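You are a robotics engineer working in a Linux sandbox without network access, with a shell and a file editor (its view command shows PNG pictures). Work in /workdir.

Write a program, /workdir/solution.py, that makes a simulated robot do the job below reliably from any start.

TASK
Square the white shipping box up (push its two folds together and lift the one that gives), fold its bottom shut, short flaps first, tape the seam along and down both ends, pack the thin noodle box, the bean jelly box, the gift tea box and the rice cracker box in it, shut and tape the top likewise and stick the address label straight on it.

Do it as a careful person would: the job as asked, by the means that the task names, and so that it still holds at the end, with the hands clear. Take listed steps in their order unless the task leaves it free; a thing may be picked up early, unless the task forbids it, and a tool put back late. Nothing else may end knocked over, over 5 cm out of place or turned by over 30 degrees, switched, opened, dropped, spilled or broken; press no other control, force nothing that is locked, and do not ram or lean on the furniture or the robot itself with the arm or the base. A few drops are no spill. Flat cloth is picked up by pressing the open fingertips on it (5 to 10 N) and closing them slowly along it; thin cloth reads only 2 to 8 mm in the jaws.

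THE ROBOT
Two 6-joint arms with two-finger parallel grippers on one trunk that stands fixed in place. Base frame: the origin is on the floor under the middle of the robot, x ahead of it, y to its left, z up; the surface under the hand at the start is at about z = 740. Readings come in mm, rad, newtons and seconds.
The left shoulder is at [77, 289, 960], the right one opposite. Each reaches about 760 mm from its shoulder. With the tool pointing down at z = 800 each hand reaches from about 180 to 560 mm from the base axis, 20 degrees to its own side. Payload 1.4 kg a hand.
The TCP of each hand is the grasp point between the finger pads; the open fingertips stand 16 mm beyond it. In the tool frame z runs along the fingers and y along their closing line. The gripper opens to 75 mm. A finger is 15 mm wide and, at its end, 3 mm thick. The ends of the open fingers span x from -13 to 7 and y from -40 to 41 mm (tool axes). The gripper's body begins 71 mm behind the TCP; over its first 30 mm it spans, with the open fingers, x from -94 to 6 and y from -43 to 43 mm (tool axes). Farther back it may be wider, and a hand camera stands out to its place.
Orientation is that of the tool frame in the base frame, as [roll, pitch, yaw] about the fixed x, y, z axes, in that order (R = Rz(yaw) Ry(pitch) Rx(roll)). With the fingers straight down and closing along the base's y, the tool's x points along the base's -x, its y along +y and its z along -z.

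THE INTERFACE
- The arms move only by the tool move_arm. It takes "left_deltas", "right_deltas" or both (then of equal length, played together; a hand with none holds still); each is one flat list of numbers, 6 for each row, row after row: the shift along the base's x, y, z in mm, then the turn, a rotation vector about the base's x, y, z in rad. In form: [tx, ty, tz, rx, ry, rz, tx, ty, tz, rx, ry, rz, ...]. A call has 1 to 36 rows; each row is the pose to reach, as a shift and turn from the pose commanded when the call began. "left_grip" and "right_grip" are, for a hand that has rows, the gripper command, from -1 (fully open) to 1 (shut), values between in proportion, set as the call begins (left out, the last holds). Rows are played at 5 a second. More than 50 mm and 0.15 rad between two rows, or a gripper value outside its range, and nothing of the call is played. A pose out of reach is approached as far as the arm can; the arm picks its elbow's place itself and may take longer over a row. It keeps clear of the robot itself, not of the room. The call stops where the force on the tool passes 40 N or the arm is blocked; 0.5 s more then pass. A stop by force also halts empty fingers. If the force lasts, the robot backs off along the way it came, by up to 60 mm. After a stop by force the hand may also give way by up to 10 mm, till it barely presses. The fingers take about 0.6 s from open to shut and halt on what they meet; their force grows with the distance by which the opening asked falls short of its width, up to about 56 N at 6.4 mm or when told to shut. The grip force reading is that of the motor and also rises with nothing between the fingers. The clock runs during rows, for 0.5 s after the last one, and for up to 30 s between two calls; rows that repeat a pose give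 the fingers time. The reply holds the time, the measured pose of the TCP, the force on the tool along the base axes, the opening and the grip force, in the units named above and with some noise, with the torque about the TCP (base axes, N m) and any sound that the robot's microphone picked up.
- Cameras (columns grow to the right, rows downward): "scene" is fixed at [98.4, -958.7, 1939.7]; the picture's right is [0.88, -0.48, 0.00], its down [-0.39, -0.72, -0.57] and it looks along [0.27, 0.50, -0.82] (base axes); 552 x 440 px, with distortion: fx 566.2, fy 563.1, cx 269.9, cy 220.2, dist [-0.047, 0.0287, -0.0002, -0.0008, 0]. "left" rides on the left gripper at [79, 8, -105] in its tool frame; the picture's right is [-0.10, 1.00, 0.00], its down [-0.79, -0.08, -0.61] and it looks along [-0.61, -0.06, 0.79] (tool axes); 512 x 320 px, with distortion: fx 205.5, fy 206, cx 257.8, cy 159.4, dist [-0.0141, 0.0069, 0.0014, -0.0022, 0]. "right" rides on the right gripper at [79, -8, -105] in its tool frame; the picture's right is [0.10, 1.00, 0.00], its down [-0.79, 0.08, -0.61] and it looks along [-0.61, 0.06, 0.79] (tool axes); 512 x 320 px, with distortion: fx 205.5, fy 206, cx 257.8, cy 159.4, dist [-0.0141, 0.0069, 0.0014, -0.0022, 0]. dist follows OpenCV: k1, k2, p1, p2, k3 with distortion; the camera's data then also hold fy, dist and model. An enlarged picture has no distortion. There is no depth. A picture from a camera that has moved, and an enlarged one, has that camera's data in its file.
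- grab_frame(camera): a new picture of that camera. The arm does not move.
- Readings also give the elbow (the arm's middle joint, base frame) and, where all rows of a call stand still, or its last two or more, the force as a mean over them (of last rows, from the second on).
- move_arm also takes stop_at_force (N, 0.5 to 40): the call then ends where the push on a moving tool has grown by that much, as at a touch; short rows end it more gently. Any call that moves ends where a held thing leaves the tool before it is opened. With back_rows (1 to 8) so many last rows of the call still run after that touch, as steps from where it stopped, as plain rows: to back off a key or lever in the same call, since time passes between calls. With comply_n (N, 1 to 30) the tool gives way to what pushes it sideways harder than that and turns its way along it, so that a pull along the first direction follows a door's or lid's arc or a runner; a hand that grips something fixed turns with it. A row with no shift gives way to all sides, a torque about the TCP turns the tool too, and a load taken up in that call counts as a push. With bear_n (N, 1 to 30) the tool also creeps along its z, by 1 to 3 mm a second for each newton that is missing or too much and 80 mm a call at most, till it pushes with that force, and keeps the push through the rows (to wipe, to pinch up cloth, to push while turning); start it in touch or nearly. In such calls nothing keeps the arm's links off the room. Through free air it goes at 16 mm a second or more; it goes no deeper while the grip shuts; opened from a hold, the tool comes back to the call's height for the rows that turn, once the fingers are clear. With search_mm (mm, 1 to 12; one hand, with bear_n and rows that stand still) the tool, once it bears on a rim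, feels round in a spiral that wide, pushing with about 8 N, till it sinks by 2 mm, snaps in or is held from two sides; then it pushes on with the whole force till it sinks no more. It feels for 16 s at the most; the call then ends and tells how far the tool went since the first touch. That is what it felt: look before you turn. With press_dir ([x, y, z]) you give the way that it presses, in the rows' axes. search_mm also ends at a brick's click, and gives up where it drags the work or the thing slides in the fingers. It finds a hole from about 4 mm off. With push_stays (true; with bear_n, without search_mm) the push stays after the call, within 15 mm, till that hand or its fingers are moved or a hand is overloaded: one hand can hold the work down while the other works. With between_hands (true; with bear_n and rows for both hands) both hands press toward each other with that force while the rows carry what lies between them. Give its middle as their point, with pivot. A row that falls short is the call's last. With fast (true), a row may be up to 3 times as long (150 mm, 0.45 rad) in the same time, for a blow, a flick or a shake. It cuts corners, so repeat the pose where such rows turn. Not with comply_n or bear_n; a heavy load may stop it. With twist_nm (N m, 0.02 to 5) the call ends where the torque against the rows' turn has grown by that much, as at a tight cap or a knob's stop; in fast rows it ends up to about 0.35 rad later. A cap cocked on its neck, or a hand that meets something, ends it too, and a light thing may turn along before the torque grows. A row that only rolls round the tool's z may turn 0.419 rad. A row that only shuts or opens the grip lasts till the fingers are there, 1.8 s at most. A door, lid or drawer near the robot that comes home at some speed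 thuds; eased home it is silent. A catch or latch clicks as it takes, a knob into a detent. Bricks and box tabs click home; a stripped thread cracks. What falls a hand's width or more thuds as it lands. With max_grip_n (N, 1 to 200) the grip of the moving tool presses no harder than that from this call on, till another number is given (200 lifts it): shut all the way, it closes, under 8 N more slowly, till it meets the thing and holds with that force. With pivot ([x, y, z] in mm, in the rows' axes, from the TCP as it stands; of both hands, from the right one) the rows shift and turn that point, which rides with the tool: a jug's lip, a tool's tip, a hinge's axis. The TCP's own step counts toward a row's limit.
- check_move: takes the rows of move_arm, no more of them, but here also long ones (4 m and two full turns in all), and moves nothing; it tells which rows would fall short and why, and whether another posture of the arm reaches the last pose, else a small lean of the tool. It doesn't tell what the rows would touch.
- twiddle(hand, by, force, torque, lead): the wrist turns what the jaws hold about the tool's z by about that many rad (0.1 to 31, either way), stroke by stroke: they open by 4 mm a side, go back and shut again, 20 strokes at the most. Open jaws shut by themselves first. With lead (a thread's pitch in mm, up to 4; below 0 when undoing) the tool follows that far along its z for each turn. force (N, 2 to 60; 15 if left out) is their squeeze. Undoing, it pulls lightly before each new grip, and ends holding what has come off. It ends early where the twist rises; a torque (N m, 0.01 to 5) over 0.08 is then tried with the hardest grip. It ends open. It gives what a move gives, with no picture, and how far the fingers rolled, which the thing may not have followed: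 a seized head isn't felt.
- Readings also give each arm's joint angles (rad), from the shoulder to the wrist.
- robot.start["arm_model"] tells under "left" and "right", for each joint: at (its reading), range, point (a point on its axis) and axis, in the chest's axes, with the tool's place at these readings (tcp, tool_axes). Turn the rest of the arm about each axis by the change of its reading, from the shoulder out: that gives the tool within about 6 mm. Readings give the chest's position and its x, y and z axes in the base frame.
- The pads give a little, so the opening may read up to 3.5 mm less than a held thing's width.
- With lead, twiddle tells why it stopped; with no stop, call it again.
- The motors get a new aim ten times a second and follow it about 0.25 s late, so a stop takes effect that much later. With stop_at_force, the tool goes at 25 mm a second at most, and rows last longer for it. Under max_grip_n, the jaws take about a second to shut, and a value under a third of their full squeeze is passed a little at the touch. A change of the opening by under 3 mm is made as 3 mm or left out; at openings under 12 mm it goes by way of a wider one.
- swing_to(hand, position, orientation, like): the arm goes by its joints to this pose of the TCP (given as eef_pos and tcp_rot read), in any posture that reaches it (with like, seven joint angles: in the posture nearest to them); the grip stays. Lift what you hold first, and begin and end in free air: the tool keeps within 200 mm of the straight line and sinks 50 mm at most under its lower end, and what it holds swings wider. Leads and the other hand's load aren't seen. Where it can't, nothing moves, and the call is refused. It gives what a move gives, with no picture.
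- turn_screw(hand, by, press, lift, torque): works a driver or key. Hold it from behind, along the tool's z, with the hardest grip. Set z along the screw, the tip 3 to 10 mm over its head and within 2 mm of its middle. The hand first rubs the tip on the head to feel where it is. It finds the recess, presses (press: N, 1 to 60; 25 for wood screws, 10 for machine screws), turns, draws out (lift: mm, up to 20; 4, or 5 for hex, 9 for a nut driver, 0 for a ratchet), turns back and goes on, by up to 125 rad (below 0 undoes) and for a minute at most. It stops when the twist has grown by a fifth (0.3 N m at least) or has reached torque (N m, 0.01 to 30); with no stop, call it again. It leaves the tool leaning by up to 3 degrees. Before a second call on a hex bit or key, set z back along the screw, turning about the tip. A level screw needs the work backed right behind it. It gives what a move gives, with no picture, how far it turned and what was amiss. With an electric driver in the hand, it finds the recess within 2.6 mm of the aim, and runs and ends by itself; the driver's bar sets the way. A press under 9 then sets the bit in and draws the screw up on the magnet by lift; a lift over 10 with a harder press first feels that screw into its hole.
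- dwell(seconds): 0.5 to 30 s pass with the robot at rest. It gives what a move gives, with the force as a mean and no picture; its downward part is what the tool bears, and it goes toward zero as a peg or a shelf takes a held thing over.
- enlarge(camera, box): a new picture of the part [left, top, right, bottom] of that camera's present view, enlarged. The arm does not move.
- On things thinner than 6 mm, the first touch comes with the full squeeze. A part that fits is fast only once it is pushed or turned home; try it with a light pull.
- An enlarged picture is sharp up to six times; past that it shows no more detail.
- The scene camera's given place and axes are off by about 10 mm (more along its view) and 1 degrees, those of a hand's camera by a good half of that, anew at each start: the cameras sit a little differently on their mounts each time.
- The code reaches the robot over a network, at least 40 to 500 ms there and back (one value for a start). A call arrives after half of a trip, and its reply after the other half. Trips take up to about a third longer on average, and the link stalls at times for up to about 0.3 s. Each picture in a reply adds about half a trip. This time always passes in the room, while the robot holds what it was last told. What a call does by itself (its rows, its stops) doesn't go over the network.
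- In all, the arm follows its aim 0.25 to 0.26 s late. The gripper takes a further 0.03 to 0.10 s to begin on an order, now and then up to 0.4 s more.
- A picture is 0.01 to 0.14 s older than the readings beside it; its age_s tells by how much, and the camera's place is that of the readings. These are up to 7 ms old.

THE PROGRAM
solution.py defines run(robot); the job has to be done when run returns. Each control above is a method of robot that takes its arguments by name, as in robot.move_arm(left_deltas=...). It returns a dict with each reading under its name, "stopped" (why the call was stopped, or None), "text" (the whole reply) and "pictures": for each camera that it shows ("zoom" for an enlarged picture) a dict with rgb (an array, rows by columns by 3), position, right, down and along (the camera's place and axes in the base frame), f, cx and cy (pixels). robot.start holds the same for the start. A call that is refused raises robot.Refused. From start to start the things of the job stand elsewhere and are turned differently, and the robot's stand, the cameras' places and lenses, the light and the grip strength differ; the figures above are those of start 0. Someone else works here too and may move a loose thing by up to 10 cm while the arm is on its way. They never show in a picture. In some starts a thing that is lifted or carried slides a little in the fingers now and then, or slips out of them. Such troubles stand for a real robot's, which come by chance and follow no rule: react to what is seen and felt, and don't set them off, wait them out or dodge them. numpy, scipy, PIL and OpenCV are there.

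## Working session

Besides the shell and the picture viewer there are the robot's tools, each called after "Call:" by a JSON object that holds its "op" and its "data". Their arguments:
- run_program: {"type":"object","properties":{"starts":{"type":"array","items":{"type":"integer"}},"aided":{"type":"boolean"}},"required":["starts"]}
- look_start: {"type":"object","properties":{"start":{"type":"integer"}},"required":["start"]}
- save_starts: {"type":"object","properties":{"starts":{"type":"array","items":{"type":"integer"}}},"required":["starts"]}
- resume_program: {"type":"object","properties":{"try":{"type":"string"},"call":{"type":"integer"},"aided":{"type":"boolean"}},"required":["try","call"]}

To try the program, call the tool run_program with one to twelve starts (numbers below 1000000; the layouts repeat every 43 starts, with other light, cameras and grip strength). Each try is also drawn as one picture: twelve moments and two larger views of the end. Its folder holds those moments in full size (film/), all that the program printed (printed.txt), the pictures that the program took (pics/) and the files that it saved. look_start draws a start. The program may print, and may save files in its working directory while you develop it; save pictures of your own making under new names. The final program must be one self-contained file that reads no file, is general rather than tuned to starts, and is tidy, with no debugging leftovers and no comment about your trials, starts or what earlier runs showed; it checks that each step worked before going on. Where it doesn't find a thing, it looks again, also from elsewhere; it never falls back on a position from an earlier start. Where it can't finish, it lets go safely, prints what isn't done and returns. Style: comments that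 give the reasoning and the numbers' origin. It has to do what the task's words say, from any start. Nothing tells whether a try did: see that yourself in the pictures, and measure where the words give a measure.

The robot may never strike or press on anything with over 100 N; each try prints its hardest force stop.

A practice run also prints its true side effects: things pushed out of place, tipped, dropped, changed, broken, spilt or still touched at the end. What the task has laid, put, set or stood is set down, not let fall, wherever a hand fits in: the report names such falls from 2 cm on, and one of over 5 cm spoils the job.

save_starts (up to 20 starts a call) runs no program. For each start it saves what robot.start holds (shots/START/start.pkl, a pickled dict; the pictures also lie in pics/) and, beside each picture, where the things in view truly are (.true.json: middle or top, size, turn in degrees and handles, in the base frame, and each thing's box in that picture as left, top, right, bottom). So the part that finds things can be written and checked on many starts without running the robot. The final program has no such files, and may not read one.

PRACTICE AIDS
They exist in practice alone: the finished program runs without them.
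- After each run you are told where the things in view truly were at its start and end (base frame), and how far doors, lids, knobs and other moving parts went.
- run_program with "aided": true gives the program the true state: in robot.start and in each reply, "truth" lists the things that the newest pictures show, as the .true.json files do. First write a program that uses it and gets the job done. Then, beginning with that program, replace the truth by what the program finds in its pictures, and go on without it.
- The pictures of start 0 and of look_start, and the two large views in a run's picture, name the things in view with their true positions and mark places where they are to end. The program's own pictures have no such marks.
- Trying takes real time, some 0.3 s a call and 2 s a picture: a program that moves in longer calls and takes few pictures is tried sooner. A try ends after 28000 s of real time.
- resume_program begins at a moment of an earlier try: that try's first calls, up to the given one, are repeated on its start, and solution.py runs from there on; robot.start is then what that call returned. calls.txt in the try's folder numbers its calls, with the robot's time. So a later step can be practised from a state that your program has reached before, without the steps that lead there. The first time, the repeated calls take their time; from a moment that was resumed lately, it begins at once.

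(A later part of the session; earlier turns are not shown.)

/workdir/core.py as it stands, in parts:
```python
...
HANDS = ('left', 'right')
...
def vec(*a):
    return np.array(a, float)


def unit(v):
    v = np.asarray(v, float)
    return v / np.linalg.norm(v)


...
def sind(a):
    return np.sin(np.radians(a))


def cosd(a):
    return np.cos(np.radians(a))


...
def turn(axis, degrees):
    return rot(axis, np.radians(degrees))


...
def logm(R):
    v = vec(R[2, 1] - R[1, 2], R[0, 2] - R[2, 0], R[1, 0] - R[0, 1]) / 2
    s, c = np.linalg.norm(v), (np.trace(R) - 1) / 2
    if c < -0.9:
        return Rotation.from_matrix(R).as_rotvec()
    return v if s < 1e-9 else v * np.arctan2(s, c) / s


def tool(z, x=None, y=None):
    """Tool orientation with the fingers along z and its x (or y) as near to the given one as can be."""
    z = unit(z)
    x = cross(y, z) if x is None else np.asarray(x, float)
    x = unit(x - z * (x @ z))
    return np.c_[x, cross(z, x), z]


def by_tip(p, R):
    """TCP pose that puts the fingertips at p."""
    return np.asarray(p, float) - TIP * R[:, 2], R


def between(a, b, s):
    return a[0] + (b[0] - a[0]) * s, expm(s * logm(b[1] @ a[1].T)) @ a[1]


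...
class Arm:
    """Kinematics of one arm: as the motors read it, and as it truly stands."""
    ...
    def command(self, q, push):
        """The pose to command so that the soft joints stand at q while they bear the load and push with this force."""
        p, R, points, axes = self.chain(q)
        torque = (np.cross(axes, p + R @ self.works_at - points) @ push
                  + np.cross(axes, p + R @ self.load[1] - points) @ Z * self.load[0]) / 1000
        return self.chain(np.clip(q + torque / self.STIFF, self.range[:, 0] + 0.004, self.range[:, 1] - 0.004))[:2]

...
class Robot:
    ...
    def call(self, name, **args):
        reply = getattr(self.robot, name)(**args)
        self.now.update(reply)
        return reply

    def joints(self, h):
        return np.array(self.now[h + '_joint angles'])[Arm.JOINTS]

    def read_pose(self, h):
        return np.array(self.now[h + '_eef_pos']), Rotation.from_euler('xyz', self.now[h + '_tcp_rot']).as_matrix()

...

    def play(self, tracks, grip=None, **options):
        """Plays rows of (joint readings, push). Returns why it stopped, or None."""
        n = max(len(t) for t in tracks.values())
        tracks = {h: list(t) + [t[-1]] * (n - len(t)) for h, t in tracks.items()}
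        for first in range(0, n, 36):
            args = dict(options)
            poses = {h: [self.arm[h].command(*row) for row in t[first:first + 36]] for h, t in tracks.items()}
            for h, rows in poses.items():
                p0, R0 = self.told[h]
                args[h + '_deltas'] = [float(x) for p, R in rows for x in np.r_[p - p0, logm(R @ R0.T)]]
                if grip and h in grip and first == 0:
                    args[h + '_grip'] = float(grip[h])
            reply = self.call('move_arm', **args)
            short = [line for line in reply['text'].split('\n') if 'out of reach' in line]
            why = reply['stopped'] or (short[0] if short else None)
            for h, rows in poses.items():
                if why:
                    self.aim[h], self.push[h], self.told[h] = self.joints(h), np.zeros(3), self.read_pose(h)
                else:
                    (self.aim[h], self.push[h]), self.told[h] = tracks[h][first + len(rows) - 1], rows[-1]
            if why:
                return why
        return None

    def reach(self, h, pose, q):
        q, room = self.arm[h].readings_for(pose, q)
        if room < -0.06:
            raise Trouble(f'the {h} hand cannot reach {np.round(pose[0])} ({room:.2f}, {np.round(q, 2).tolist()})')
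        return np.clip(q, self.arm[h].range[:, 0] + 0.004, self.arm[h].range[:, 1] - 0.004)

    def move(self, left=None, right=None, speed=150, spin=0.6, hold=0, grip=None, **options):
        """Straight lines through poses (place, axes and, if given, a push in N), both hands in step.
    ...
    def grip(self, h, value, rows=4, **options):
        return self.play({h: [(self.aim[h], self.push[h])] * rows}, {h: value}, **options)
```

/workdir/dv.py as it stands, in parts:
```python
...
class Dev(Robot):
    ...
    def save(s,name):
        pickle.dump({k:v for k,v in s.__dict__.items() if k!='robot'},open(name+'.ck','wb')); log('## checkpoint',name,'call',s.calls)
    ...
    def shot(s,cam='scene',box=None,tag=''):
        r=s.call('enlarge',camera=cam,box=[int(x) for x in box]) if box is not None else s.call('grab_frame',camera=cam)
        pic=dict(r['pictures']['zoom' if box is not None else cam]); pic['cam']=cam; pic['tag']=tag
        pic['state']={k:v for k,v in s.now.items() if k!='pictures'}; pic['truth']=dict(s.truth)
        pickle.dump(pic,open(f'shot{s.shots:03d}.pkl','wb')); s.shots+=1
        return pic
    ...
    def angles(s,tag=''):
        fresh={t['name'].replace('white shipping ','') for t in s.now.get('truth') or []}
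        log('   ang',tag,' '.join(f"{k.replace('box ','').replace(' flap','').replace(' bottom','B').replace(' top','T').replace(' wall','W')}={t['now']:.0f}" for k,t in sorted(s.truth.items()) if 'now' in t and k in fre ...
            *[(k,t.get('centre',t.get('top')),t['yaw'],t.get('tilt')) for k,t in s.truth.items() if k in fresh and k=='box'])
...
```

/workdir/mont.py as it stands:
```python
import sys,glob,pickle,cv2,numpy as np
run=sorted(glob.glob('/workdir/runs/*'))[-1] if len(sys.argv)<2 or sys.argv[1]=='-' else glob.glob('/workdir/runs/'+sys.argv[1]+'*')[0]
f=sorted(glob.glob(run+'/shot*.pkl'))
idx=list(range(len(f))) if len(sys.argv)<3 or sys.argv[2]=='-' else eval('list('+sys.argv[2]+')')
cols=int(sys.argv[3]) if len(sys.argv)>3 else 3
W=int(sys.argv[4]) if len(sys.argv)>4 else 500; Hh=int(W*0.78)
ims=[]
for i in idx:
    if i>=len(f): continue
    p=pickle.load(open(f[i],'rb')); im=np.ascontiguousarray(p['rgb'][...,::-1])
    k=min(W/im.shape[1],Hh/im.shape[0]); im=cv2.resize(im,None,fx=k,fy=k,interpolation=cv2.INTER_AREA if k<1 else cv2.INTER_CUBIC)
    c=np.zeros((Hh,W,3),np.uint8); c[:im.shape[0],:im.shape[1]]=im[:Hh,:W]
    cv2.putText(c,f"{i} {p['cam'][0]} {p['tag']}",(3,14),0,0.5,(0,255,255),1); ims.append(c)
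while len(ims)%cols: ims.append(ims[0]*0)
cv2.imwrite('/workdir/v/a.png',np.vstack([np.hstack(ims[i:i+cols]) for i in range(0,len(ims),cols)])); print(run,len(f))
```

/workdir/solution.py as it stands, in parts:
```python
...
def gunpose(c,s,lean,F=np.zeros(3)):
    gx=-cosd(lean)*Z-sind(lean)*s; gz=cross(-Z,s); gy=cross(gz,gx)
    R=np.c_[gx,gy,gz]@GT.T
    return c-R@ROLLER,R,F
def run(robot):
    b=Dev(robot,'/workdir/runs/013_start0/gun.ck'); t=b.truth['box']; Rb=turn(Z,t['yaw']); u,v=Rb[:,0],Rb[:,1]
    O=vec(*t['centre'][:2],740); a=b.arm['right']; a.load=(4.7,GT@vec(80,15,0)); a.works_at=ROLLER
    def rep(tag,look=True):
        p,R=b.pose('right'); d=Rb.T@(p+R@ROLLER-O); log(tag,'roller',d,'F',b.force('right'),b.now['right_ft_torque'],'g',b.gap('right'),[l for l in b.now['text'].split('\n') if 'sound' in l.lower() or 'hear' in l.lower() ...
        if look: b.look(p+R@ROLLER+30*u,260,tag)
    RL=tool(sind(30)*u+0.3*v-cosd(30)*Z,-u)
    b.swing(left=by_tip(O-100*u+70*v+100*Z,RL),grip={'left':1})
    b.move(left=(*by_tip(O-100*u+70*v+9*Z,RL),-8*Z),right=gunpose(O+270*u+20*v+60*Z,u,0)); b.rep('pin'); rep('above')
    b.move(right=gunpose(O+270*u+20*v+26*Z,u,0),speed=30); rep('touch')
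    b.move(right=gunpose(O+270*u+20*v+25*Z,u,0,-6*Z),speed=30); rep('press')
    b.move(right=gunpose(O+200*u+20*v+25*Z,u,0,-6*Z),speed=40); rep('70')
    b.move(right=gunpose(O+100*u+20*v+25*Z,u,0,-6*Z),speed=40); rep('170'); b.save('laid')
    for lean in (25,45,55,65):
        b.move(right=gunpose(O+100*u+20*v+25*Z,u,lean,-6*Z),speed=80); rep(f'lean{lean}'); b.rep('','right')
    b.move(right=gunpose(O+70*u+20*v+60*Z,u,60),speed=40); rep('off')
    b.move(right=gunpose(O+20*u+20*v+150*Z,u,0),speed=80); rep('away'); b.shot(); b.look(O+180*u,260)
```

View /workdir/v/a.png

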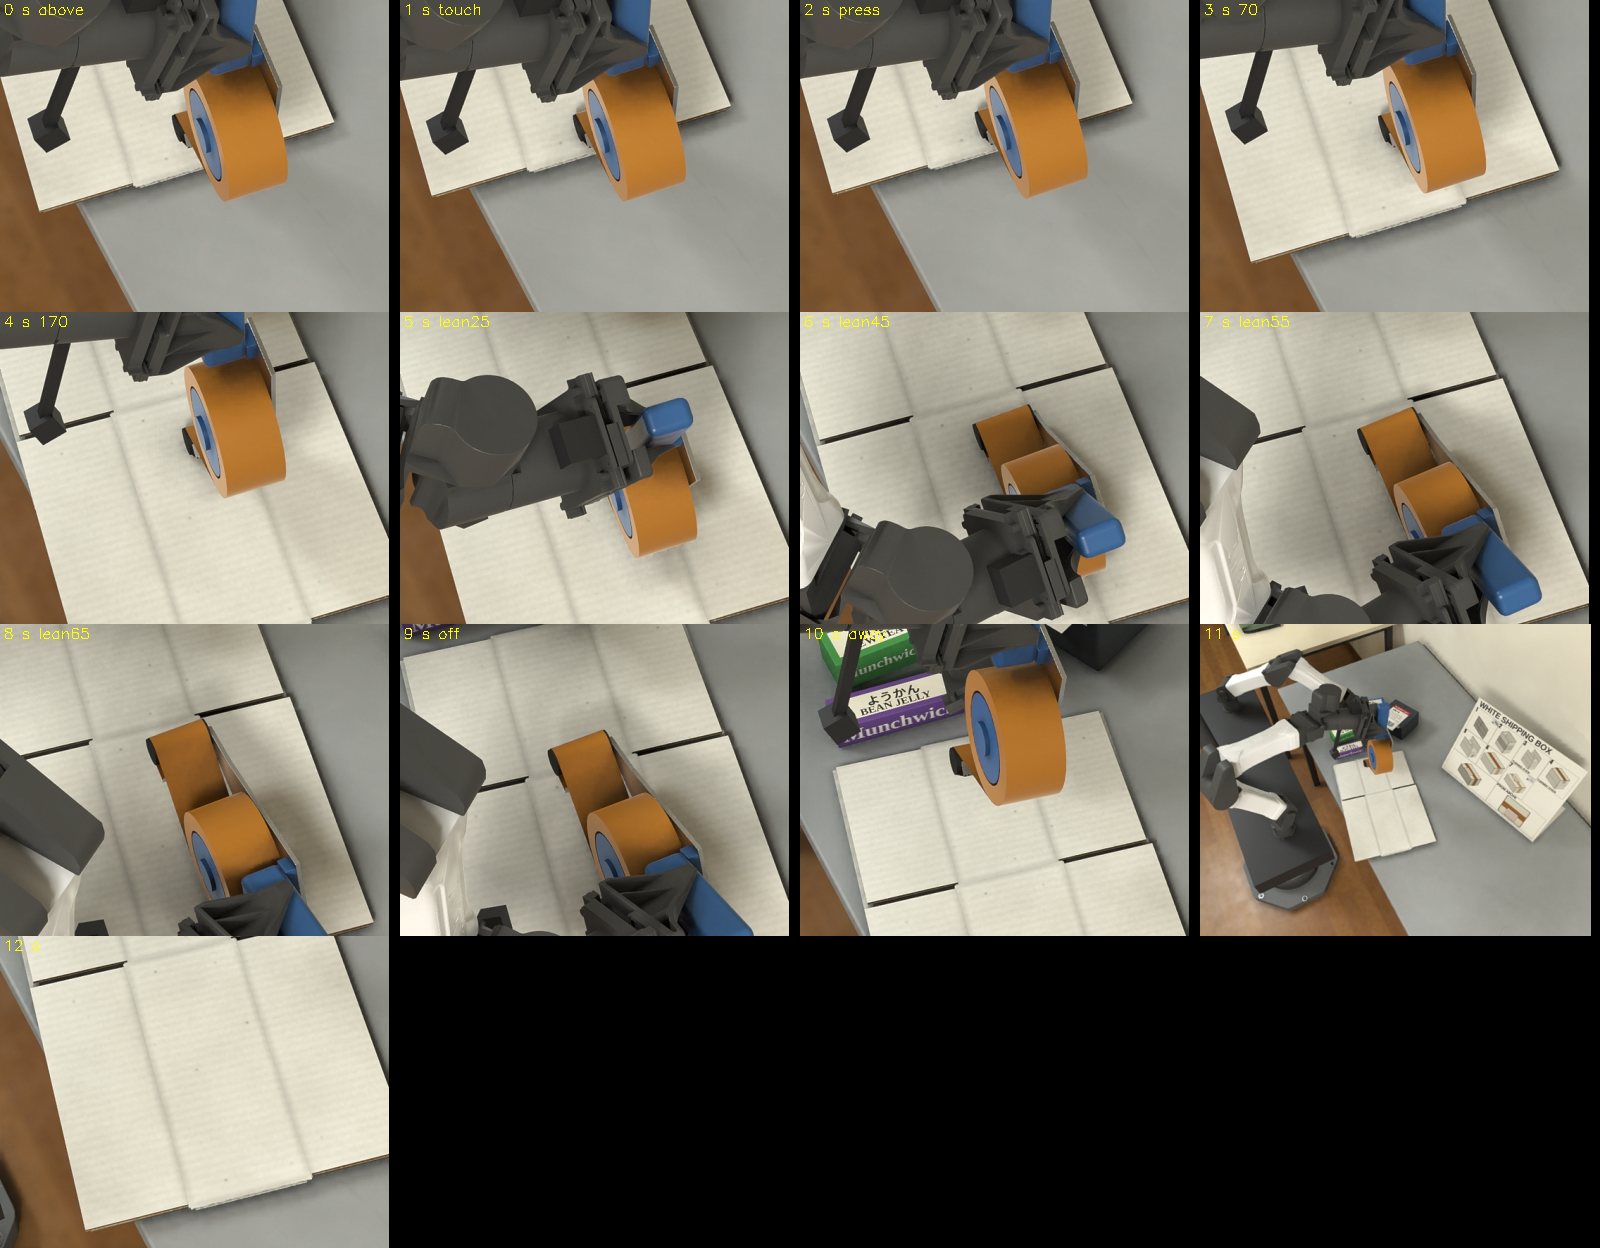

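```bash
cd /workdir && python3 - <<'EOF'
s=open('solution.py').read()
s=s[:s.index("    RL=tool(sind(30)")]+'''    for lean,F,vv in ((-45,6,20),(-45,14,20),(-70,8,20),(-15,16,20)):
        b.move(right=gunpose(O+270*u+vv*v+60*Z,u,lean))
        b.move(right=gunpose(O+270*u+vv*v+27*Z,u,lean,-F*Z),speed=30,hold=4); rep(f'press{lean} {F}',False)
        b.move(right=gunpose(O+190*u+vv*v+27*Z,u,lean,-F*Z),speed=40); rep(f'run{lean} {F}')
        b.move(right=gunpose(O+190*u+vv*v+40*Z,u,lean),speed=40); rep('up',False)
    b.move(right=gunpose(O+50*u+40*v+130*Z,u,-60))
    c=O+50*u+40*v+130*Z
'''
open('solution.py','w').write(s)
EOF
```

```text
(no output)
```

Call:
{"op": "resume_program", "data": {"try": "013_start0", "call": 13, "aided": true}}

```text
start 0: the program crashed; ended at 21 s after 1 calls; force stops 0; side effects: gift gun is still touched; picture: runs/015_start0/film.png
truly, at the start (base frame, mm): white shipping box middle [407.0, -203.0, 742.0], turned -99.0 degrees; thin noodle box middle [559.0, 148.0, 754.0], turned -15.0 degrees; white shipping box inside top [363.0, -196.0, 828.0], turned -99.0 degrees; bean jelly box middle [393.0, -26.0, 755.0], turned -8.0 degrees; gift tea box middle [407.0, 55.0, 760.0], turned -1.0 degrees; rice cracker box middle [396.0, 154.0, 760.0], turned -90.0 degrees; address label middle [597.0, -10.0, 815.0], turned -67.0 degrees; white shipping box left bottom flap middle [324.0, -154.0, 749.0], turned to 0.0 degrees (shut 90.0, open 0.0); white shipping box front bottom flap middle [315.0, -188.0, 742.0], turned to 0.0 degrees (shut 90.0, open 0.0); white shipping box left wall middle [413.0, -168.0, 749.0], turned to 2.0 degrees (shut 90.0, open 0.0); white shipping box back bottom flap middle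 [287.0, -355.0, 752.0], turned to 0.0 degrees (shut 90.0, open 0.0); white shipping box back wall middle [380.0, -371.0, 752.0], turned to 178.0 degrees (shut 90.0, open 0.0); white shipping box left top flap middle [502.0, -183.0, 749.0], turned to 0.0 degrees (shut 90.0, open 0.0); white shipping box front top flap middle [500.0, -218.0, 742.0], turned to 0.0 degrees (shut 90.0, open 0.0); white shipping box right bottom flap middle [285.0, -391.0, 745.0], turned to -0.0 degrees (shut 90.0, open 0.0); white shipping box right wall middle [374.0, -405.0, 745.0], turned to 2.0 degrees (shut 90.0, open 0.0)
truly, at the end (base frame, mm): white shipping box middle [407.0, -203.0, 742.0], turned -99.0 degrees; thin noodle box middle [559.0, 148.0, 754.0], turned -15.0 degrees; white shipping box inside top [363.0, -196.0, 828.0], turned -99.0 degrees; bean jelly box middle [393.0, -26.0, 755.0], turned -8.0 degrees; gift tea box middle [407.0, 55.0, 760.0], turned -1.0 degrees; rice cracker box middle [396.0, 154.0, 760.0], turned -90.0 degrees; address label middle [597.0, -10.0, 815.0], turned -67.0 degrees; blue tape gun middle [417.0, -556.0, 995.0], turned 139.0 degrees; white shipping box right wall middle [374.0, -405.0, 745.0], turned to 2.0 degrees (shut 90.0, open 0.0); white shipping box back top flap middle [472.0, -386.0, 752.0], turned to 0.0 degrees (shut 90.0, open 0.0); white shipping box left bottom flap middle [324.0, -154.0, 749.0], turned to 0.0 degrees (shut 90.0, open 0.0); white shipping box back wall middle [380.0, -371.0, 752.0], turned to 178.0 degrees (shut 90.0, open 0.0); white shipping box right bottom flap middle [285.0, -391.0, 745.0], turned to -0.0 degrees (shut 90.0, open 0.0); white shipping box left wall middle [413.0, -168.0, 749.0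], turned to 2.0 degrees (shut 90.0, open 0.0); white shipping box front bottom flap middle [315.0, -188.0, 742.0], turned to 0.0 degrees (shut 90.0, open 0.0); white shipping box back bottom flap middle [287.0, -355.0, 752.0], turned to 0.0 degrees (shut 90.0, open 0.0)
truly, parts that move: white shipping box left bottom flap turns from 90 (shut) to 0 (open) degrees: 0 at the start, 0 to 0 on the way, 0 at the end; white shipping box front bottom flap turns from 90 (shut) to 0 (open) degrees: 0 at the start, 0 to 0 on the way, 0 at the end; white shipping box left wall turns from 90 (shut) to 0 (open) degrees: 2 at the start, 2 to 2 on the way, 2 at the end; white shipping box back bottom flap turns from 90 (shut) to 0 (open) degrees: 0 at the start, 0 to 0 on the way, 0 at the end; white shipping box back wall turns from 90 (shut) to 0 (open) degrees: 178 at the start, 178 to 178 on the way, 178 at the end; white shipping box left top flap turns from 90 (shut) to 0 (open) degrees: 0 at the start, 0 to 0 on the way, 0 at the end; white shipping box front top flap turns from 90 (shut) to 0 (open) degrees: 0 at the start, 0 to 0 on the way, 0 at the end; white shipping box right bottom flap turns from 90 (shut) to 0 (open) degrees: -0 at the start, -0 to -0 on the way, -0 at the end
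Traceback (most recent call last):
  File "solution.py", line 17, in run
    b.move(right=gunpose(O+270*u+vv*v+60*Z,u,lean))
    ~~~~~~^^^^^^^^^^^^^^^^^^^^^^^^^^^^^^^^^^^^^^^^^
  File "/workdir/core.py", line 272, in move
    return self.play({h: t[1:] + t[-1:] * hold for h, t in tracks.items()}, grip, **options)
           ~~~~~~~~~^^^^^^^^^^^^^^^^^^^^^^^^^^^^^^^^^^^^^^^^^^^^^^^^^^^^^^^^^^^^^^^^^^^^^^^^
  File "/workdir/dv.py", line 25, in play
    why=Robot.play(s,tracks,grip,**o)
  File "/workdir/core.py", line 236, in play
    reply = self.call('move_arm', **args)
  File "/workdir/dv.py", line 21, in call
    r=Robot.call(s,name,**a); s.calls+=1; s.see(r); return r
  File "/workdir/core.py", line 196, in call
    reply = getattr(self.robot, name)(**args)
Refused: row 1 steps farther than a row can; nothing moved
```

```bash
cd /workdir && cat $(ls -d runs/* | tail -1)/log.txt | cut -c1-230; python3 mont.py - - 4 400
```

```text
cat: runs/015_start0/log.txt: No such file or directory
Traceback (most recent call last):
  File "/workdir/mont.py", line 15, in <module>
    cv2.imwrite('/workdir/v/a.png',np.vstack([np.hstack(ims[i:i+cols]) for i in range(0,len(ims),cols)])); print(run,len(f))
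                                   ~~~~~~~~~^^^^^^^^^^^^^^^^^^^^^^^^^^^^^^^^^^^^^^^^^^^^^^^^^^^^^^^^^^^^
ValueError: need at least one array to concatenate
```

View /workdir/v/a.png

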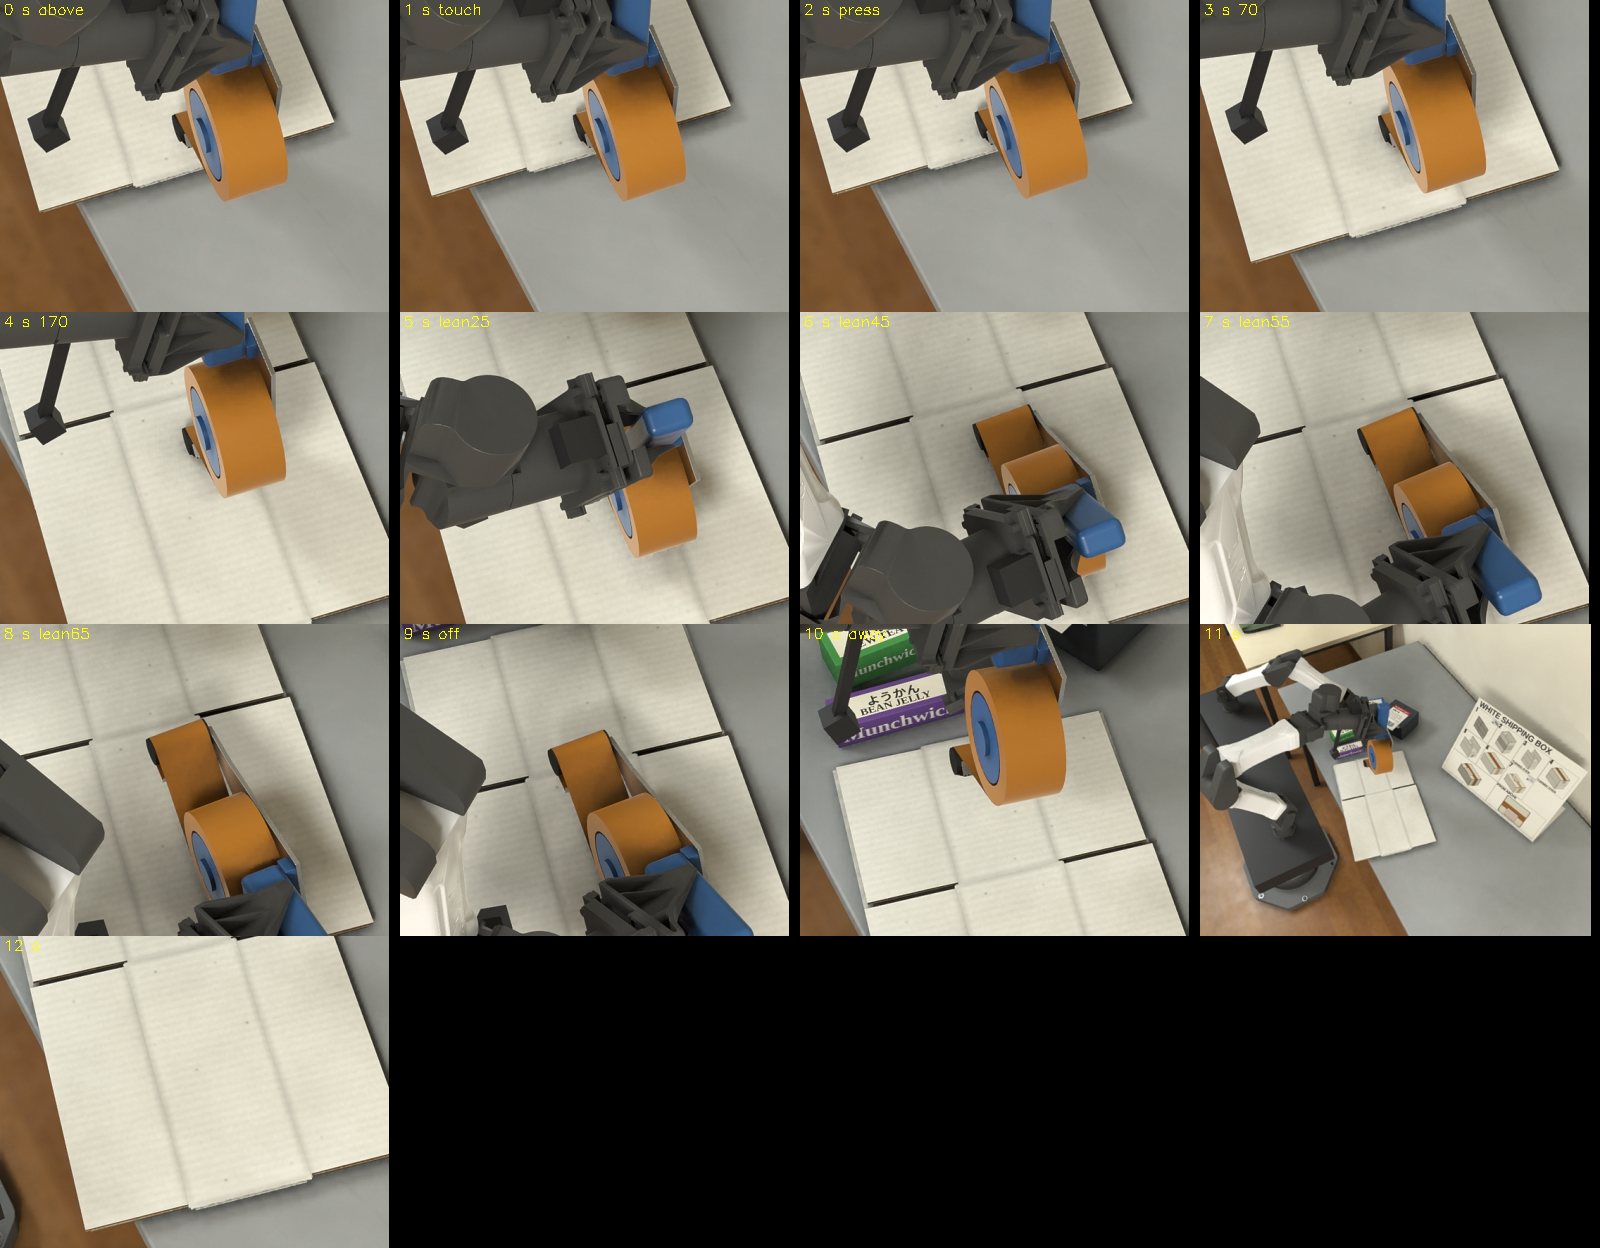

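```bash
cd /workdir && python3 - <<'EOF'
s=open('core.py').read()
a=s.index("    def play(self, tracks"); e=s.index("    def reach(self")
s=s[:a]+'''    def play(self, tracks, grip=None, **options):
        """Plays rows of (joint readings, push). Returns why it stopped, or None."""
        poses = {h: [self.told[h]] for h in tracks}
        for k in range(max(len(t) for t in tracks.values())):
            step = {h: (poses[h][-1], self.arm[h].command(*t[min(k, len(t) - 1)])) for h, t in tracks.items()}
            parts = 1 + int(max(max(np.linalg.norm(a[0] - b[0]) / 48, np.linalg.norm(logm(a[1] @ b[1].T)) / 0.145)
                                for a, b in step.values()))         # a row may be 50 mm and 0.15 rad long
            for h, (a, b) in step.items():
                poses[h] += [between(a, b, (i + 1) / parts) for i in range(parts)]
        for first in range(1, len(next(iter(poses.values()))), 36):
            args = dict(options)
            for h in poses:
                p0, R0 = self.told[h]
                rows = poses[h][first:first + 36]
                args[h + '_deltas'] = [float(x) for p, R in rows for x in np.r_[p - p0, logm(R @ R0.T)]]
                self.told[h] = rows[-1]
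                if grip and h in grip and first == 1:
                    args[h + '_grip'] = float(grip[h])
            reply = self.call('move_arm', **args)
            short = [line for line in reply['text'].split('\\n') if 'out of reach' in line]
            if reply['stopped'] or short:
                for h in poses:
                    self.aim[h], self.push[h], self.told[h] = self.joints(h), np.zeros(3), self.read_pose(h)
                return reply['stopped'] or short[0]
        for h, t in tracks.items():
            self.aim[h], self.push[h] = t[-1]
        return None

'''+s[e:]
open('core.py','w').write(s)
EOF
cat > r.sh <<'EOF'
#!/bin/bash
# last run's log and montage
cd /workdir; d=$(ls -d runs/* | tail -1); cat $d/log.txt | cut -c1-${W:-220}; rm -f v/a.png; python3 mont.py - "${1:--}" ${2:-4} ${3:-400} 2>/dev/null
EOF
chmod +x r.sh
```

```text
(no output)
```

Call:
{"op": "resume_program", "data": {"try": "013_start0", "call": 13, "aided": true}}

```text
start 0: the program crashed; ended at 44 s after 11 calls; force stops 0; side effects: gift gun is still touched; picture: runs/016_start0/film.png
truly, at the start (base frame, mm): white shipping box middle [407.0, -203.0, 742.0], turned -99.0 degrees; thin noodle box middle [559.0, 148.0, 754.0], turned -15.0 degrees; white shipping box inside top [363.0, -196.0, 828.0], turned -99.0 degrees; bean jelly box middle [393.0, -26.0, 755.0], turned -8.0 degrees; gift tea box middle [407.0, 55.0, 760.0], turned -1.0 degrees; rice cracker box middle [396.0, 154.0, 760.0], turned -90.0 degrees; address label middle [597.0, -10.0, 815.0], turned -67.0 degrees; white shipping box left bottom flap middle [324.0, -154.0, 749.0], turned to 0.0 degrees (shut 90.0, open 0.0); white shipping box front bottom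 flap middle [315.0, -188.0, 742.0], turned to 0.0 degrees (shut 90.0, open 0.0); white shipping box left wall middle [413.0, -168.0, 749.0], turned to 2.0 degrees (shut 90.0, open 0.0); white shipping box back bottom flap middle [287.0, -355.0, 752.0], turned to 0.0 degrees (shut 90.0, open 0.0); white shipping box back wall middle [380.0, -371.0, 752.0], turned to 178.0 degrees (shut 90.0, open 0.0); white shipping box left top flap middle [502.0, -183.0, 749.0], turned to 0.0 degrees (shut 90.0, open 0.0); white shipping box front top flap middle [500.0, -218.0, 742.0], turned to 0.0 degrees (shut 90.0, open 0.0); white shipping box right bottom flap middle [285.0, -391.0, 745.0], turned to -0.0 degrees (shut 90.0, open 0.0); white shipping box right wall middle [374.0, -405.0, 745.0], turned to 2.0 degrees (shut 90.0, open 0.0)
truly, at the end (base frame, mm): white shipping box middle [407.0, -203.0, 742.0], turned -99.0 degrees; thin noodle box middle [559.0, 148.0, 754.0], turned -15.0 degrees; white shipping box inside top [363.0, -196.0, 828.0], turned -99.0 degrees; bean jelly box middle [393.0, -26.0, 755.0], turned -8.0 degrees; gift tea box middle [407.0, 55.0, 760.0], turned -1.0 degrees; rice cracker box middle [396.0, 154.0, 760.0], turned -90.0 degrees; address label middle [597.0, -10.0, 815.0], turned -67.0 degrees; blue tape gun middle [403.0, -362.0, 891.0], turned -100.0 degrees; white shipping box back wall middle [380.0, -370.0, 752.0], turned to 178.0 degrees (shut 90.0, open 0.0); white shipping box back top flap middle [472.0, -386.0, 752.0], turned to 0.0 degrees (shut 90.0, open 0.0); white shipping box right wall middle [374.0, -405.0, 745.0], turned to 2.0 degrees (shut 90.0, open 0.0); white shipping box front top flap middle [500.0, -218.0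, 742.0], turned to -0.0 degrees (shut 90.0, open 0.0); white shipping box back bottom flap middle [287.0, -355.0, 752.0], turned to 0.0 degrees (shut 90.0, open 0.0); white shipping box left wall middle [413.0, -168.0, 749.0], turned to 2.0 degrees (shut 90.0, open 0.0); white shipping box right top flap middle [463.0, -420.0, 745.0], turned to 0.0 degrees (shut 90.0, open 0.0); white shipping box left top flap middle [502.0, -183.0, 749.0], turned to 0.0 degrees (shut 90.0, open 0.0)
truly, parts that move: white shipping box left bottom flap turns from 90 (shut) to 0 (open) degrees: 0 at the start, 0 to 0 on the way, 0 at the end; white shipping box front bottom flap turns from 90 (shut) to 0 (open) degrees: 0 at the start, 0 to 0 on the way, -0 at the end; white shipping box left wall turns from 90 (shut) to 0 (open) degrees: 2 at the start, 2 to 2 on the way, 2 at the end; white shipping box back bottom flap turns from 90 (shut) to 0 (open) degrees: 0 at the start, 0 to 0 on the way, 0 at the end; white shipping box back wall turns from 90 (shut) to 0 (open) degrees: 178 at the start, 178 to 178 on the way, 178 at the end; white shipping box left top flap turns from 90 (shut) to 0 (open) degrees: 0 at the start, 0 to 0 on the way, 0 at the end; white shipping box front top flap turns from 90 (shut) to 0 (open) degrees: 0 at the start, 0 to 0 on the way, -0 at the end; white shipping box right bottom flap turns from 90 (shut) to 0 (open) degrees: -0 at the start, -0 to -0 on the way, 0 at the end
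Traceback (most recent call last):
  File "solution.py", line 18, in run
    b.move(right=gunpose(O+270*u+vv*v+27*Z,u,lean,-F*Z),speed=30,hold=4); rep(f'press{lean} {F}',False)
    ~~~~~~^^^^^^^^^^^^^^^^^^^^^^^^^^^^^^^^^^^^^^^^^^^^^^^^^^^^^^^^^^^^^^
  File "/workdir/core.py", line 274, in move
    q = self.reach(h, between(w[k], w[k + 1], s), tracks[h][-1][0])
  File "/workdir/core.py", line 255, in reach
    raise Trouble(f'the {h} hand cannot reach {np.round(pose[0])} ({room:.2f}, {np.round(q, 2).tolist()})')
core.Trouble: the right hand cannot reach [ 411. -303.  886.] (-0.06, [0.48, 0.54, 2.79, -1.6, 2.53, -1.06])
```

```bash
/workdir/r.sh
```

```text
press-45 6 roller [266.5  18.5  22. ] F [ 1.   0.6 -0.4] [-0.14, -0.03, -0.04] g 21.7 []
run-45 6 roller [195.   14.   24.6] F [-1.2 -1.6  1.6] [-0.32, 0.01, 0.05] g 21.7 []
up roller [191.6  18.7  37.2] F [ 2.7  1.3 -7.9] [0.35, -0.1, -0.05] g 21.7 []
press-45 14 roller [267.6  13.6  18.2] F [-0.2  0.1  7.6] [-0.88, 0.12, -0.12] g 21.7 []
run-45 14 roller [211.8   1.   21.9] F [-0.6 -2.7  4. ] [-1.15, 0.07, 0.04] g 21.7 []
up roller [190.3  18.4  37.2] F [ 0.4 -1.9 -6. ] [0.32, -0.03, 0.04] g 21.7 []
/workdir/runs/016_start0 2
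```

View /workdir/v/a.png

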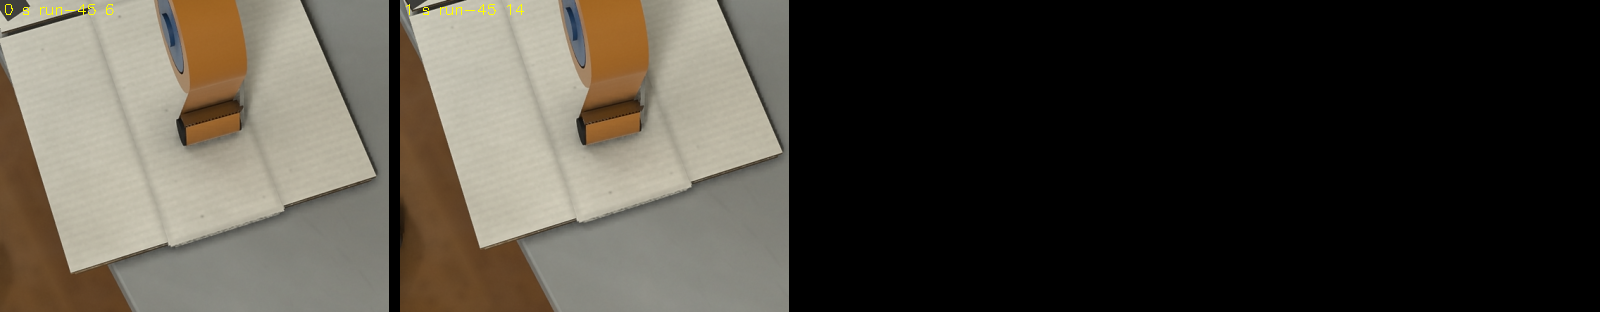

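```bash
cd /workdir
cat > solution.py <<'EOF'
import sys; sys.path.insert(0,'/workdir')
from dv import *
def run(robot):
    b=Dev(robot,'/workdir/runs/010_start0/open.ck'); t=b.truth['box']; Rb=turn(Z,t['yaw']); u,v=Rb[:,0],Rb[:,1]
    O=vec(*t['centre'][:2],740)
    def left(k,F,back=0): return (*by_tip(O-(123+back)*u+(back-1)*Z,tool(sind(k)*u-cosd(k)*Z,-v)),F*u)
    def arc(a,F=0,off=0):
        k=np.interp(a,[30,50,70,90,120],[-10,0,15,32,45]); R=tool(sind(k)*u-cosd(k)*Z,-v); n=cosd(k)*u+sind(k)*Z
        C=O+(120+169*cosd(a))*u+(3+169*sind(a))*Z
        steep=np.interp(a,[30,70,90],[12,30,55])
        return C+(5+off)*n-2*R[:,2],R,-F*(cosd(steep)*u+sind(steep)*Z)
    b.aim={h:b.joints(h) for h in HANDS}; b.push={'left':27*u,'right':-27*unit(u+0.2*Z)}
    b.move(left=left(28,6),right=arc(31,7)); b.rep('relax'); b.shot(); b.angles()
    b.move(left=[left(28,5)]*5,right=[arc(a,5) for a in (40,50,60,70,80)],speed=70); b.rep('80'); b.shot(); b.angles()
    b.move(left=left(32,2),right=arc(90,6),speed=70); b.rep('90'); b.shot(); b.angles()
    b.move(left=left(28,0,12),right=arc(90,8)); b.move(left=by_tip(O-200*u+120*Z,left(28,0)[1])); b.shot(); b.angles('alone')
    b.save('sq90')
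    for top in (90,105,120):
        b.move(right=[arc(a,7) for a in np.arange(top-10,top+1,5)],speed=60,hold=2); b.rep(f'top{top}','right'); b.shot(); b.angles()
        b.move(right=[arc(a,0,12) for a in np.arange(top-10,top-41,-10)],speed=80); b.shot(); b.angles('released')
        b.move(right=[arc(a,6) for a in np.arange(top-25,top+1,5)],speed=60)
    b.move(right=[arc(a,0,12) for a in np.arange(110,79,-10)],speed=80); b.shot(); b.angles('released')
EOF
```

```text
(no output)
```

Call:
{"op": "resume_program", "data": {"try": "010_start0", "call": 21, "aided": true}}

```text
start 0: the program ran to its end; ended at 75 s after 26 calls; force stops 0; side effects: none; picture: runs/017_start0/film.png
truly, at the start (base frame, mm): white shipping box middle [407.0, -203.0, 742.0], turned -99.0 degrees; thin noodle box middle [559.0, 148.0, 754.0], turned -15.0 degrees; white shipping box inside top [363.0, -196.0, 828.0], turned -99.0 degrees; bean jelly box middle [393.0, -26.0, 755.0], turned -8.0 degrees; gift tea box middle [407.0, 55.0, 760.0], turned -1.0 degrees; rice cracker box middle [396.0, 154.0, 760.0], turned -90.0 degrees; address label middle [597.0, -10.0, 815.0], turned -67.0 degrees; white shipping box left bottom flap middle [324.0, -154.0, 749.0], turned to 0.0 degrees (shut 90.0, open 0.0); white shipping box front bottom flap middle [315.0, -188.0, 742.0], turned to 0.0 degrees (shut 90.0, open 0.0); white shipping box left wall middle [413.0, -168.0, 749.0], turned to 2.0 degrees (shut 90.0, open 0.0); white shipping box back bottom flap middle [287.0, -355.0, 752.0], turned to 0.0 degrees (shut 90.0, open 0.0); white shipping box back wall middle [380.0, -371.0, 752.0], turned to 178.0 degrees (shut 90.0, open 0.0); white shipping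 box left top flap middle [502.0, -183.0, 749.0], turned to 0.0 degrees (shut 90.0, open 0.0); white shipping box front top flap middle [500.0, -218.0, 742.0], turned to 0.0 degrees (shut 90.0, open 0.0); white shipping box right bottom flap middle [285.0, -391.0, 745.0], turned to -0.0 degrees (shut 90.0, open 0.0); white shipping box right wall middle [374.0, -405.0, 745.0], turned to 2.0 degrees (shut 90.0, open 0.0)
truly, at the end (base frame, mm): white shipping box middle [413.0, -172.0, 742.0], turned -99.0 degrees; thin noodle box middle [559.0, 148.0, 754.0], turned -15.0 degrees; bean jelly box middle [393.0, -25.0, 755.0], turned -8.0 degrees; gift tea box middle [407.0, 55.0, 760.0], turned -1.0 degrees; rice cracker box middle [396.0, 154.0, 760.0], turned -90.0 degrees; address label middle [597.0, -10.0, 815.0], turned -67.0 degrees; white shipping box back wall middle [390.0, -318.0, 831.0], turned to 149.9 degrees (shut 90.0, open 0.0); white shipping box right wall middle [383.0, -365.0, 785.0], turned to 30.1 degrees (shut 90.0, open 0.0); white shipping box back bottom flap middle [298.0, -303.0, 831.0], turned to -0.1 degrees (shut 90.0, open 0.0); white shipping box back top flap middle [483.0, -332.0, 831.0], turned to -0.0 degrees (shut 90.0, open 0.0); white shipping box left wall middle [420.0, -126.0, 788.0], turned to 30.1 degrees (shut 90.0, open 0.0); white shipping box right bottom flap middle [294.0, -351.0, 785.0], turned to -0.0 degrees (shut 90.0, open 0.0); white shipping box right top flap middle [472.0, -378.0, 785.0], turned to -0.1 degrees (shut 90.0, open 0.0); white shipping box left top flap middle [509.0, -139.0, 788.0], turned to -0.0 degrees (shut 90.0, open 0.0); white shipping box left bottom flap middle [331.0, -112.0,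 788.0], turned to 0.0 degrees (shut 90.0, open 0.0); label feeder middle [621.0, 1.0, 777.0], turned -67.0 degrees
truly, parts that move: white shipping box left bottom flap turns from 90 (shut) to 0 (open) degrees: 0 at the start, -0.1 to 0 on the way, 0 at the end; white shipping box front bottom flap turns from 90 (shut) to 0 (open) degrees: 0 at the start, 0 to 0 on the way, 0 at the end; white shipping box left wall turns from 90 (shut) to 0 (open) degrees: 2 at the start, 2 to 88.2 on the way, 30.1 at the end; white shipping box back bottom flap turns from 90 (shut) to 0 (open) degrees: 0 at the start, -0.1 to 0 on the way, -0.1 at the end; white shipping box back wall turns from 90 (shut) to 0 (open) degrees: 178 at the start, 91.8 to 178 on the way, 149.9 at the end; white shipping box left top flap turns from 90 (shut) to 0 (open) degrees: 0 at the start, 0 to 0 on the way, -0 at the end; white shipping box front top flap turns from 90 (shut) to 0 (open) degrees: 0 at the start, 0 to 0 on the way, 0 at the end; white shipping box right bottom flap turns from 90 (shut) to 0 (open) degrees: -0 at the start, -0 to -0 on the way, -0 at the end
```

```bash
/workdir/r.sh
```

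```text
relax t=30.8 l tip=[426.8 -86.6 741.2] e=[ 0.5 -1.4  2.3] er=[ 1.  -1.  -0.6] F=[ 4.8  1.7 -0.1] g=0.0
relax t=30.8 r tip=[ 365.  -472.4  814.7] e=[-0.1 -1.4 -0.8] er=[ 0.2 -0.   1. ] F=[-3.6 -3.   1.6] g=0.0
   ang  backB=-0 backT=-0 backW=153 frontB=0 leftB=-0 leftT=-0 leftW=27 rightB=-0 rightW=27 ('box', [407.0, -205.0, 742.0], -99.0, 0)
80 t=34.8 l tip=[427.3 -85.9 741.1] e=[ 1.1 -0.6  2.2] er=[ 0.4 -0.6 -0.4] F=[0.2 3.3 0.6] g=0.0
80 t=34.8 r tip=[ 384.1 -367.7  904. ] e=[ 1.9 -3.   5.3] er=[-0.8 -0.7  0.5] F=[ 2.1 -4.1  6.4] g=0.0
   ang  backB=-0 backT=-0 backW=103 frontT=0 leftB=-0 leftT=-0 leftW=77 rightB=-0 rightT=-0 rightW=77 ('box', [408.0, -205.0, 743.0], -99.0, 0)
90 t=36.5 l tip=[428.  -85.5 741.3] e=[ 1.7 -0.1  2.3] er=[ 0.2 -0.1  0.1] F=[ 4.2 -1.6  1.3] g=0.0
90 t=36.5 r tip=[ 387.6 -338.4  909.1] e=[ 0.9 -1.2  6.3] er=[-0.6 -0.9  0.9] F=[-7.  -4.4  5.1] g=0.0
   ang  backB=-0 backT=-0 backW=93 frontB=0 frontT=0 leftB=-0 leftT=-0 leftW=87 rightB=-0 rightT=-0 rightW=87 ('box', [408.0, -205.0, 743.0], -99.0, 1)
   ang alone backB=-0 backT=-0 backW=92 frontB=0 frontT=0 leftB=-0 leftT=-0 leftW=88 rightB=-0 rightT=-0 rightW=88 ('box', [408.0, -205.0, 742.0], -99.0, 0)
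## checkpoint sq90 call 30
top90 t=42.6 r tip=[ 388.  -336.3  909. ] e=[1.4 0.8 6.2] er=[-0.1 -0.6  1. ] F=[-1.4 -3.2  7.6] g=0.0
   ang  backB=-0 backT=-0 backW=93 frontB=0 frontT=0 leftB=-0 leftT=-0 leftW=87 rightB=-0 rightT=-0 rightW=87 ('box', [408.0, -205.0, 742.0], -99.0, 0)
   ang released backB=-0 backT=-0 backW=150 leftB=0 leftT=-0 leftW=30 rightB=-0 rightT=-0 rightW=30 ('box', [413.0, -172.0, 742.0], -99.0, 0)
top105 t=53.0 r tip=[ 401.6 -271.6  876.9] e=[  8.3  21.9 -20.6] er=[ 5.6 -2.6 -1.3] F=[-0.6 -0.2  0. ] g=0.0
   ang  backB=-0 backT=-0 backW=150 frontB=0 leftB=0 leftT=-0 leftW=30 rightB=-0 rightT=-0 rightW=30 ('box', [413.0, -172.0, 742.0], -99.0, 0)
   ang released backB=-0 backT=-0 backW=150 leftB=0 leftT=-0 leftW=30 rightB=-0 rightT=-0 rightW=30 ('box', [413.0, -172.0, 742.0], -99.0, 0)
top120 t=63.4 r tip=[ 415.1 -228.4  852.5] e=[  7.1  22.1 -23.1] er=[ 5.8 -3.  -1.8] F=[-1.7 -1.9 -0.7] g=0.0
   ang  backB=-0 backT=-0 backW=150 frontB=0 leftB=0 leftT=-0 leftW=30 rightB=-0 rightT=-0 rightW=30 ('box', [413.0, -172.0, 742.0], -99.0, 0)
   ang released backB=-0 backT=-0 backW=150 leftB=0 leftT=-0 leftW=30 rightB=-0 rightT=-0 rightW=30 ('box', [413.0, -172.0, 742.0], -99.0, 0)
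   ang released backB=-0 backT=-0 backW=150 leftB=0 leftT=-0 leftW=30 rightB=-0 rightT=-0 rightW=30 ('box', [413.0, -172.0, 742.0], -99.0, 0)
/workdir/runs/017_start0 11
```

```bash
cd /workdir && python3 mont.py - "[2,3,4,5]" 4 400; cat runs/017_start0/calls.txt | cut -c1-150 | sed -n 20,40p
```

```text
/workdir/runs/017_start0 11
20 27.6 s grab_frame
21 27.9 s grab_frame
22 30.8 s move_arm
23 31.0 s grab_frame
24 34.8 s move_arm
25 35.0 s grab_frame
26 36.5 s move_arm
27 36.7 s grab_frame
28 37.9 s move_arm
29 39.6 s move_arm
30 39.8 s grab_frame
31 42.6 s move_arm
32 42.9 s grab_frame
33 46.1 s move_arm
34 46.3 s grab_frame
35 50.7 s move_arm
36 53.0 s move_arm
37 53.2 s grab_frame
38 56.5 s move_arm
39 56.7 s grab_frame
40 61.1 s move_arm
```

View /workdir/v/a.png

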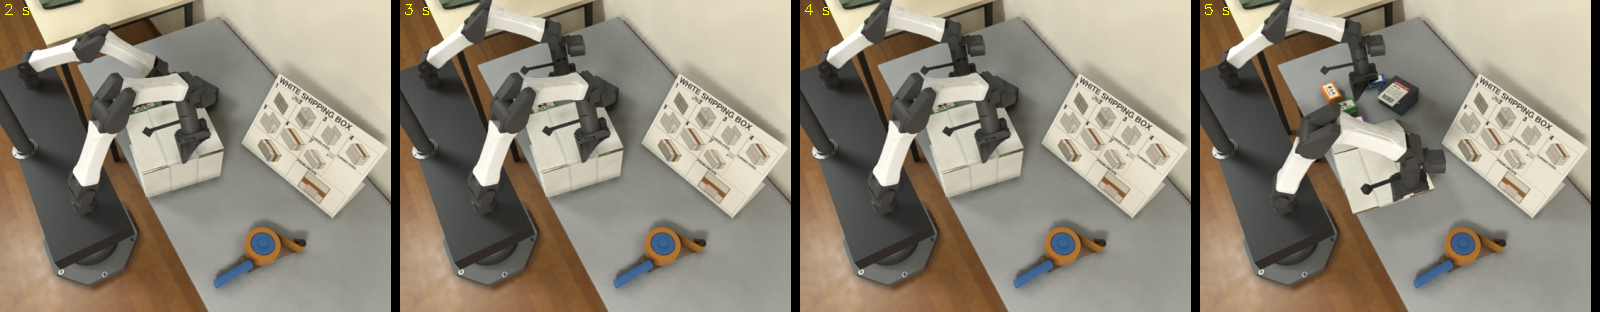

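```bash
cd /workdir && python3 - <<'EOF'
s=open('solution.py').read()
s=s.replace("010_start0/open.ck","017_start0/sq90.ck").replace("[30,50,70,90,120],[-10,0,15,32,45]","[30,50,70,90,120],[-10,0,15,32,40]").replace("[30,70,90],[12,30,55]","[30,70,90,120],[12,30,55,60]")
s=s[:s.index("    b.aim={h:b.joints")]+'''    for top in (95,100,110,120,130):
        b.move(right=[arc(a,7) for a in np.arange(top-5,top+1,5)],speed=60,hold=2); b.rep(f'top{top}','right'); b.shot(); b.angles()
        log([l for l in b.now['text'].split('\\n') if 'ound' in l])
    b.save('over')
    for a in (120,110,100,90,80,70):
        b.move(right=arc(a,3,3),speed=60,hold=2); b.rep(f'back{a}','right'); b.shot(); b.angles()
'''
open('solution.py','w').write(s)
EOF
```

```text
(no output)
```

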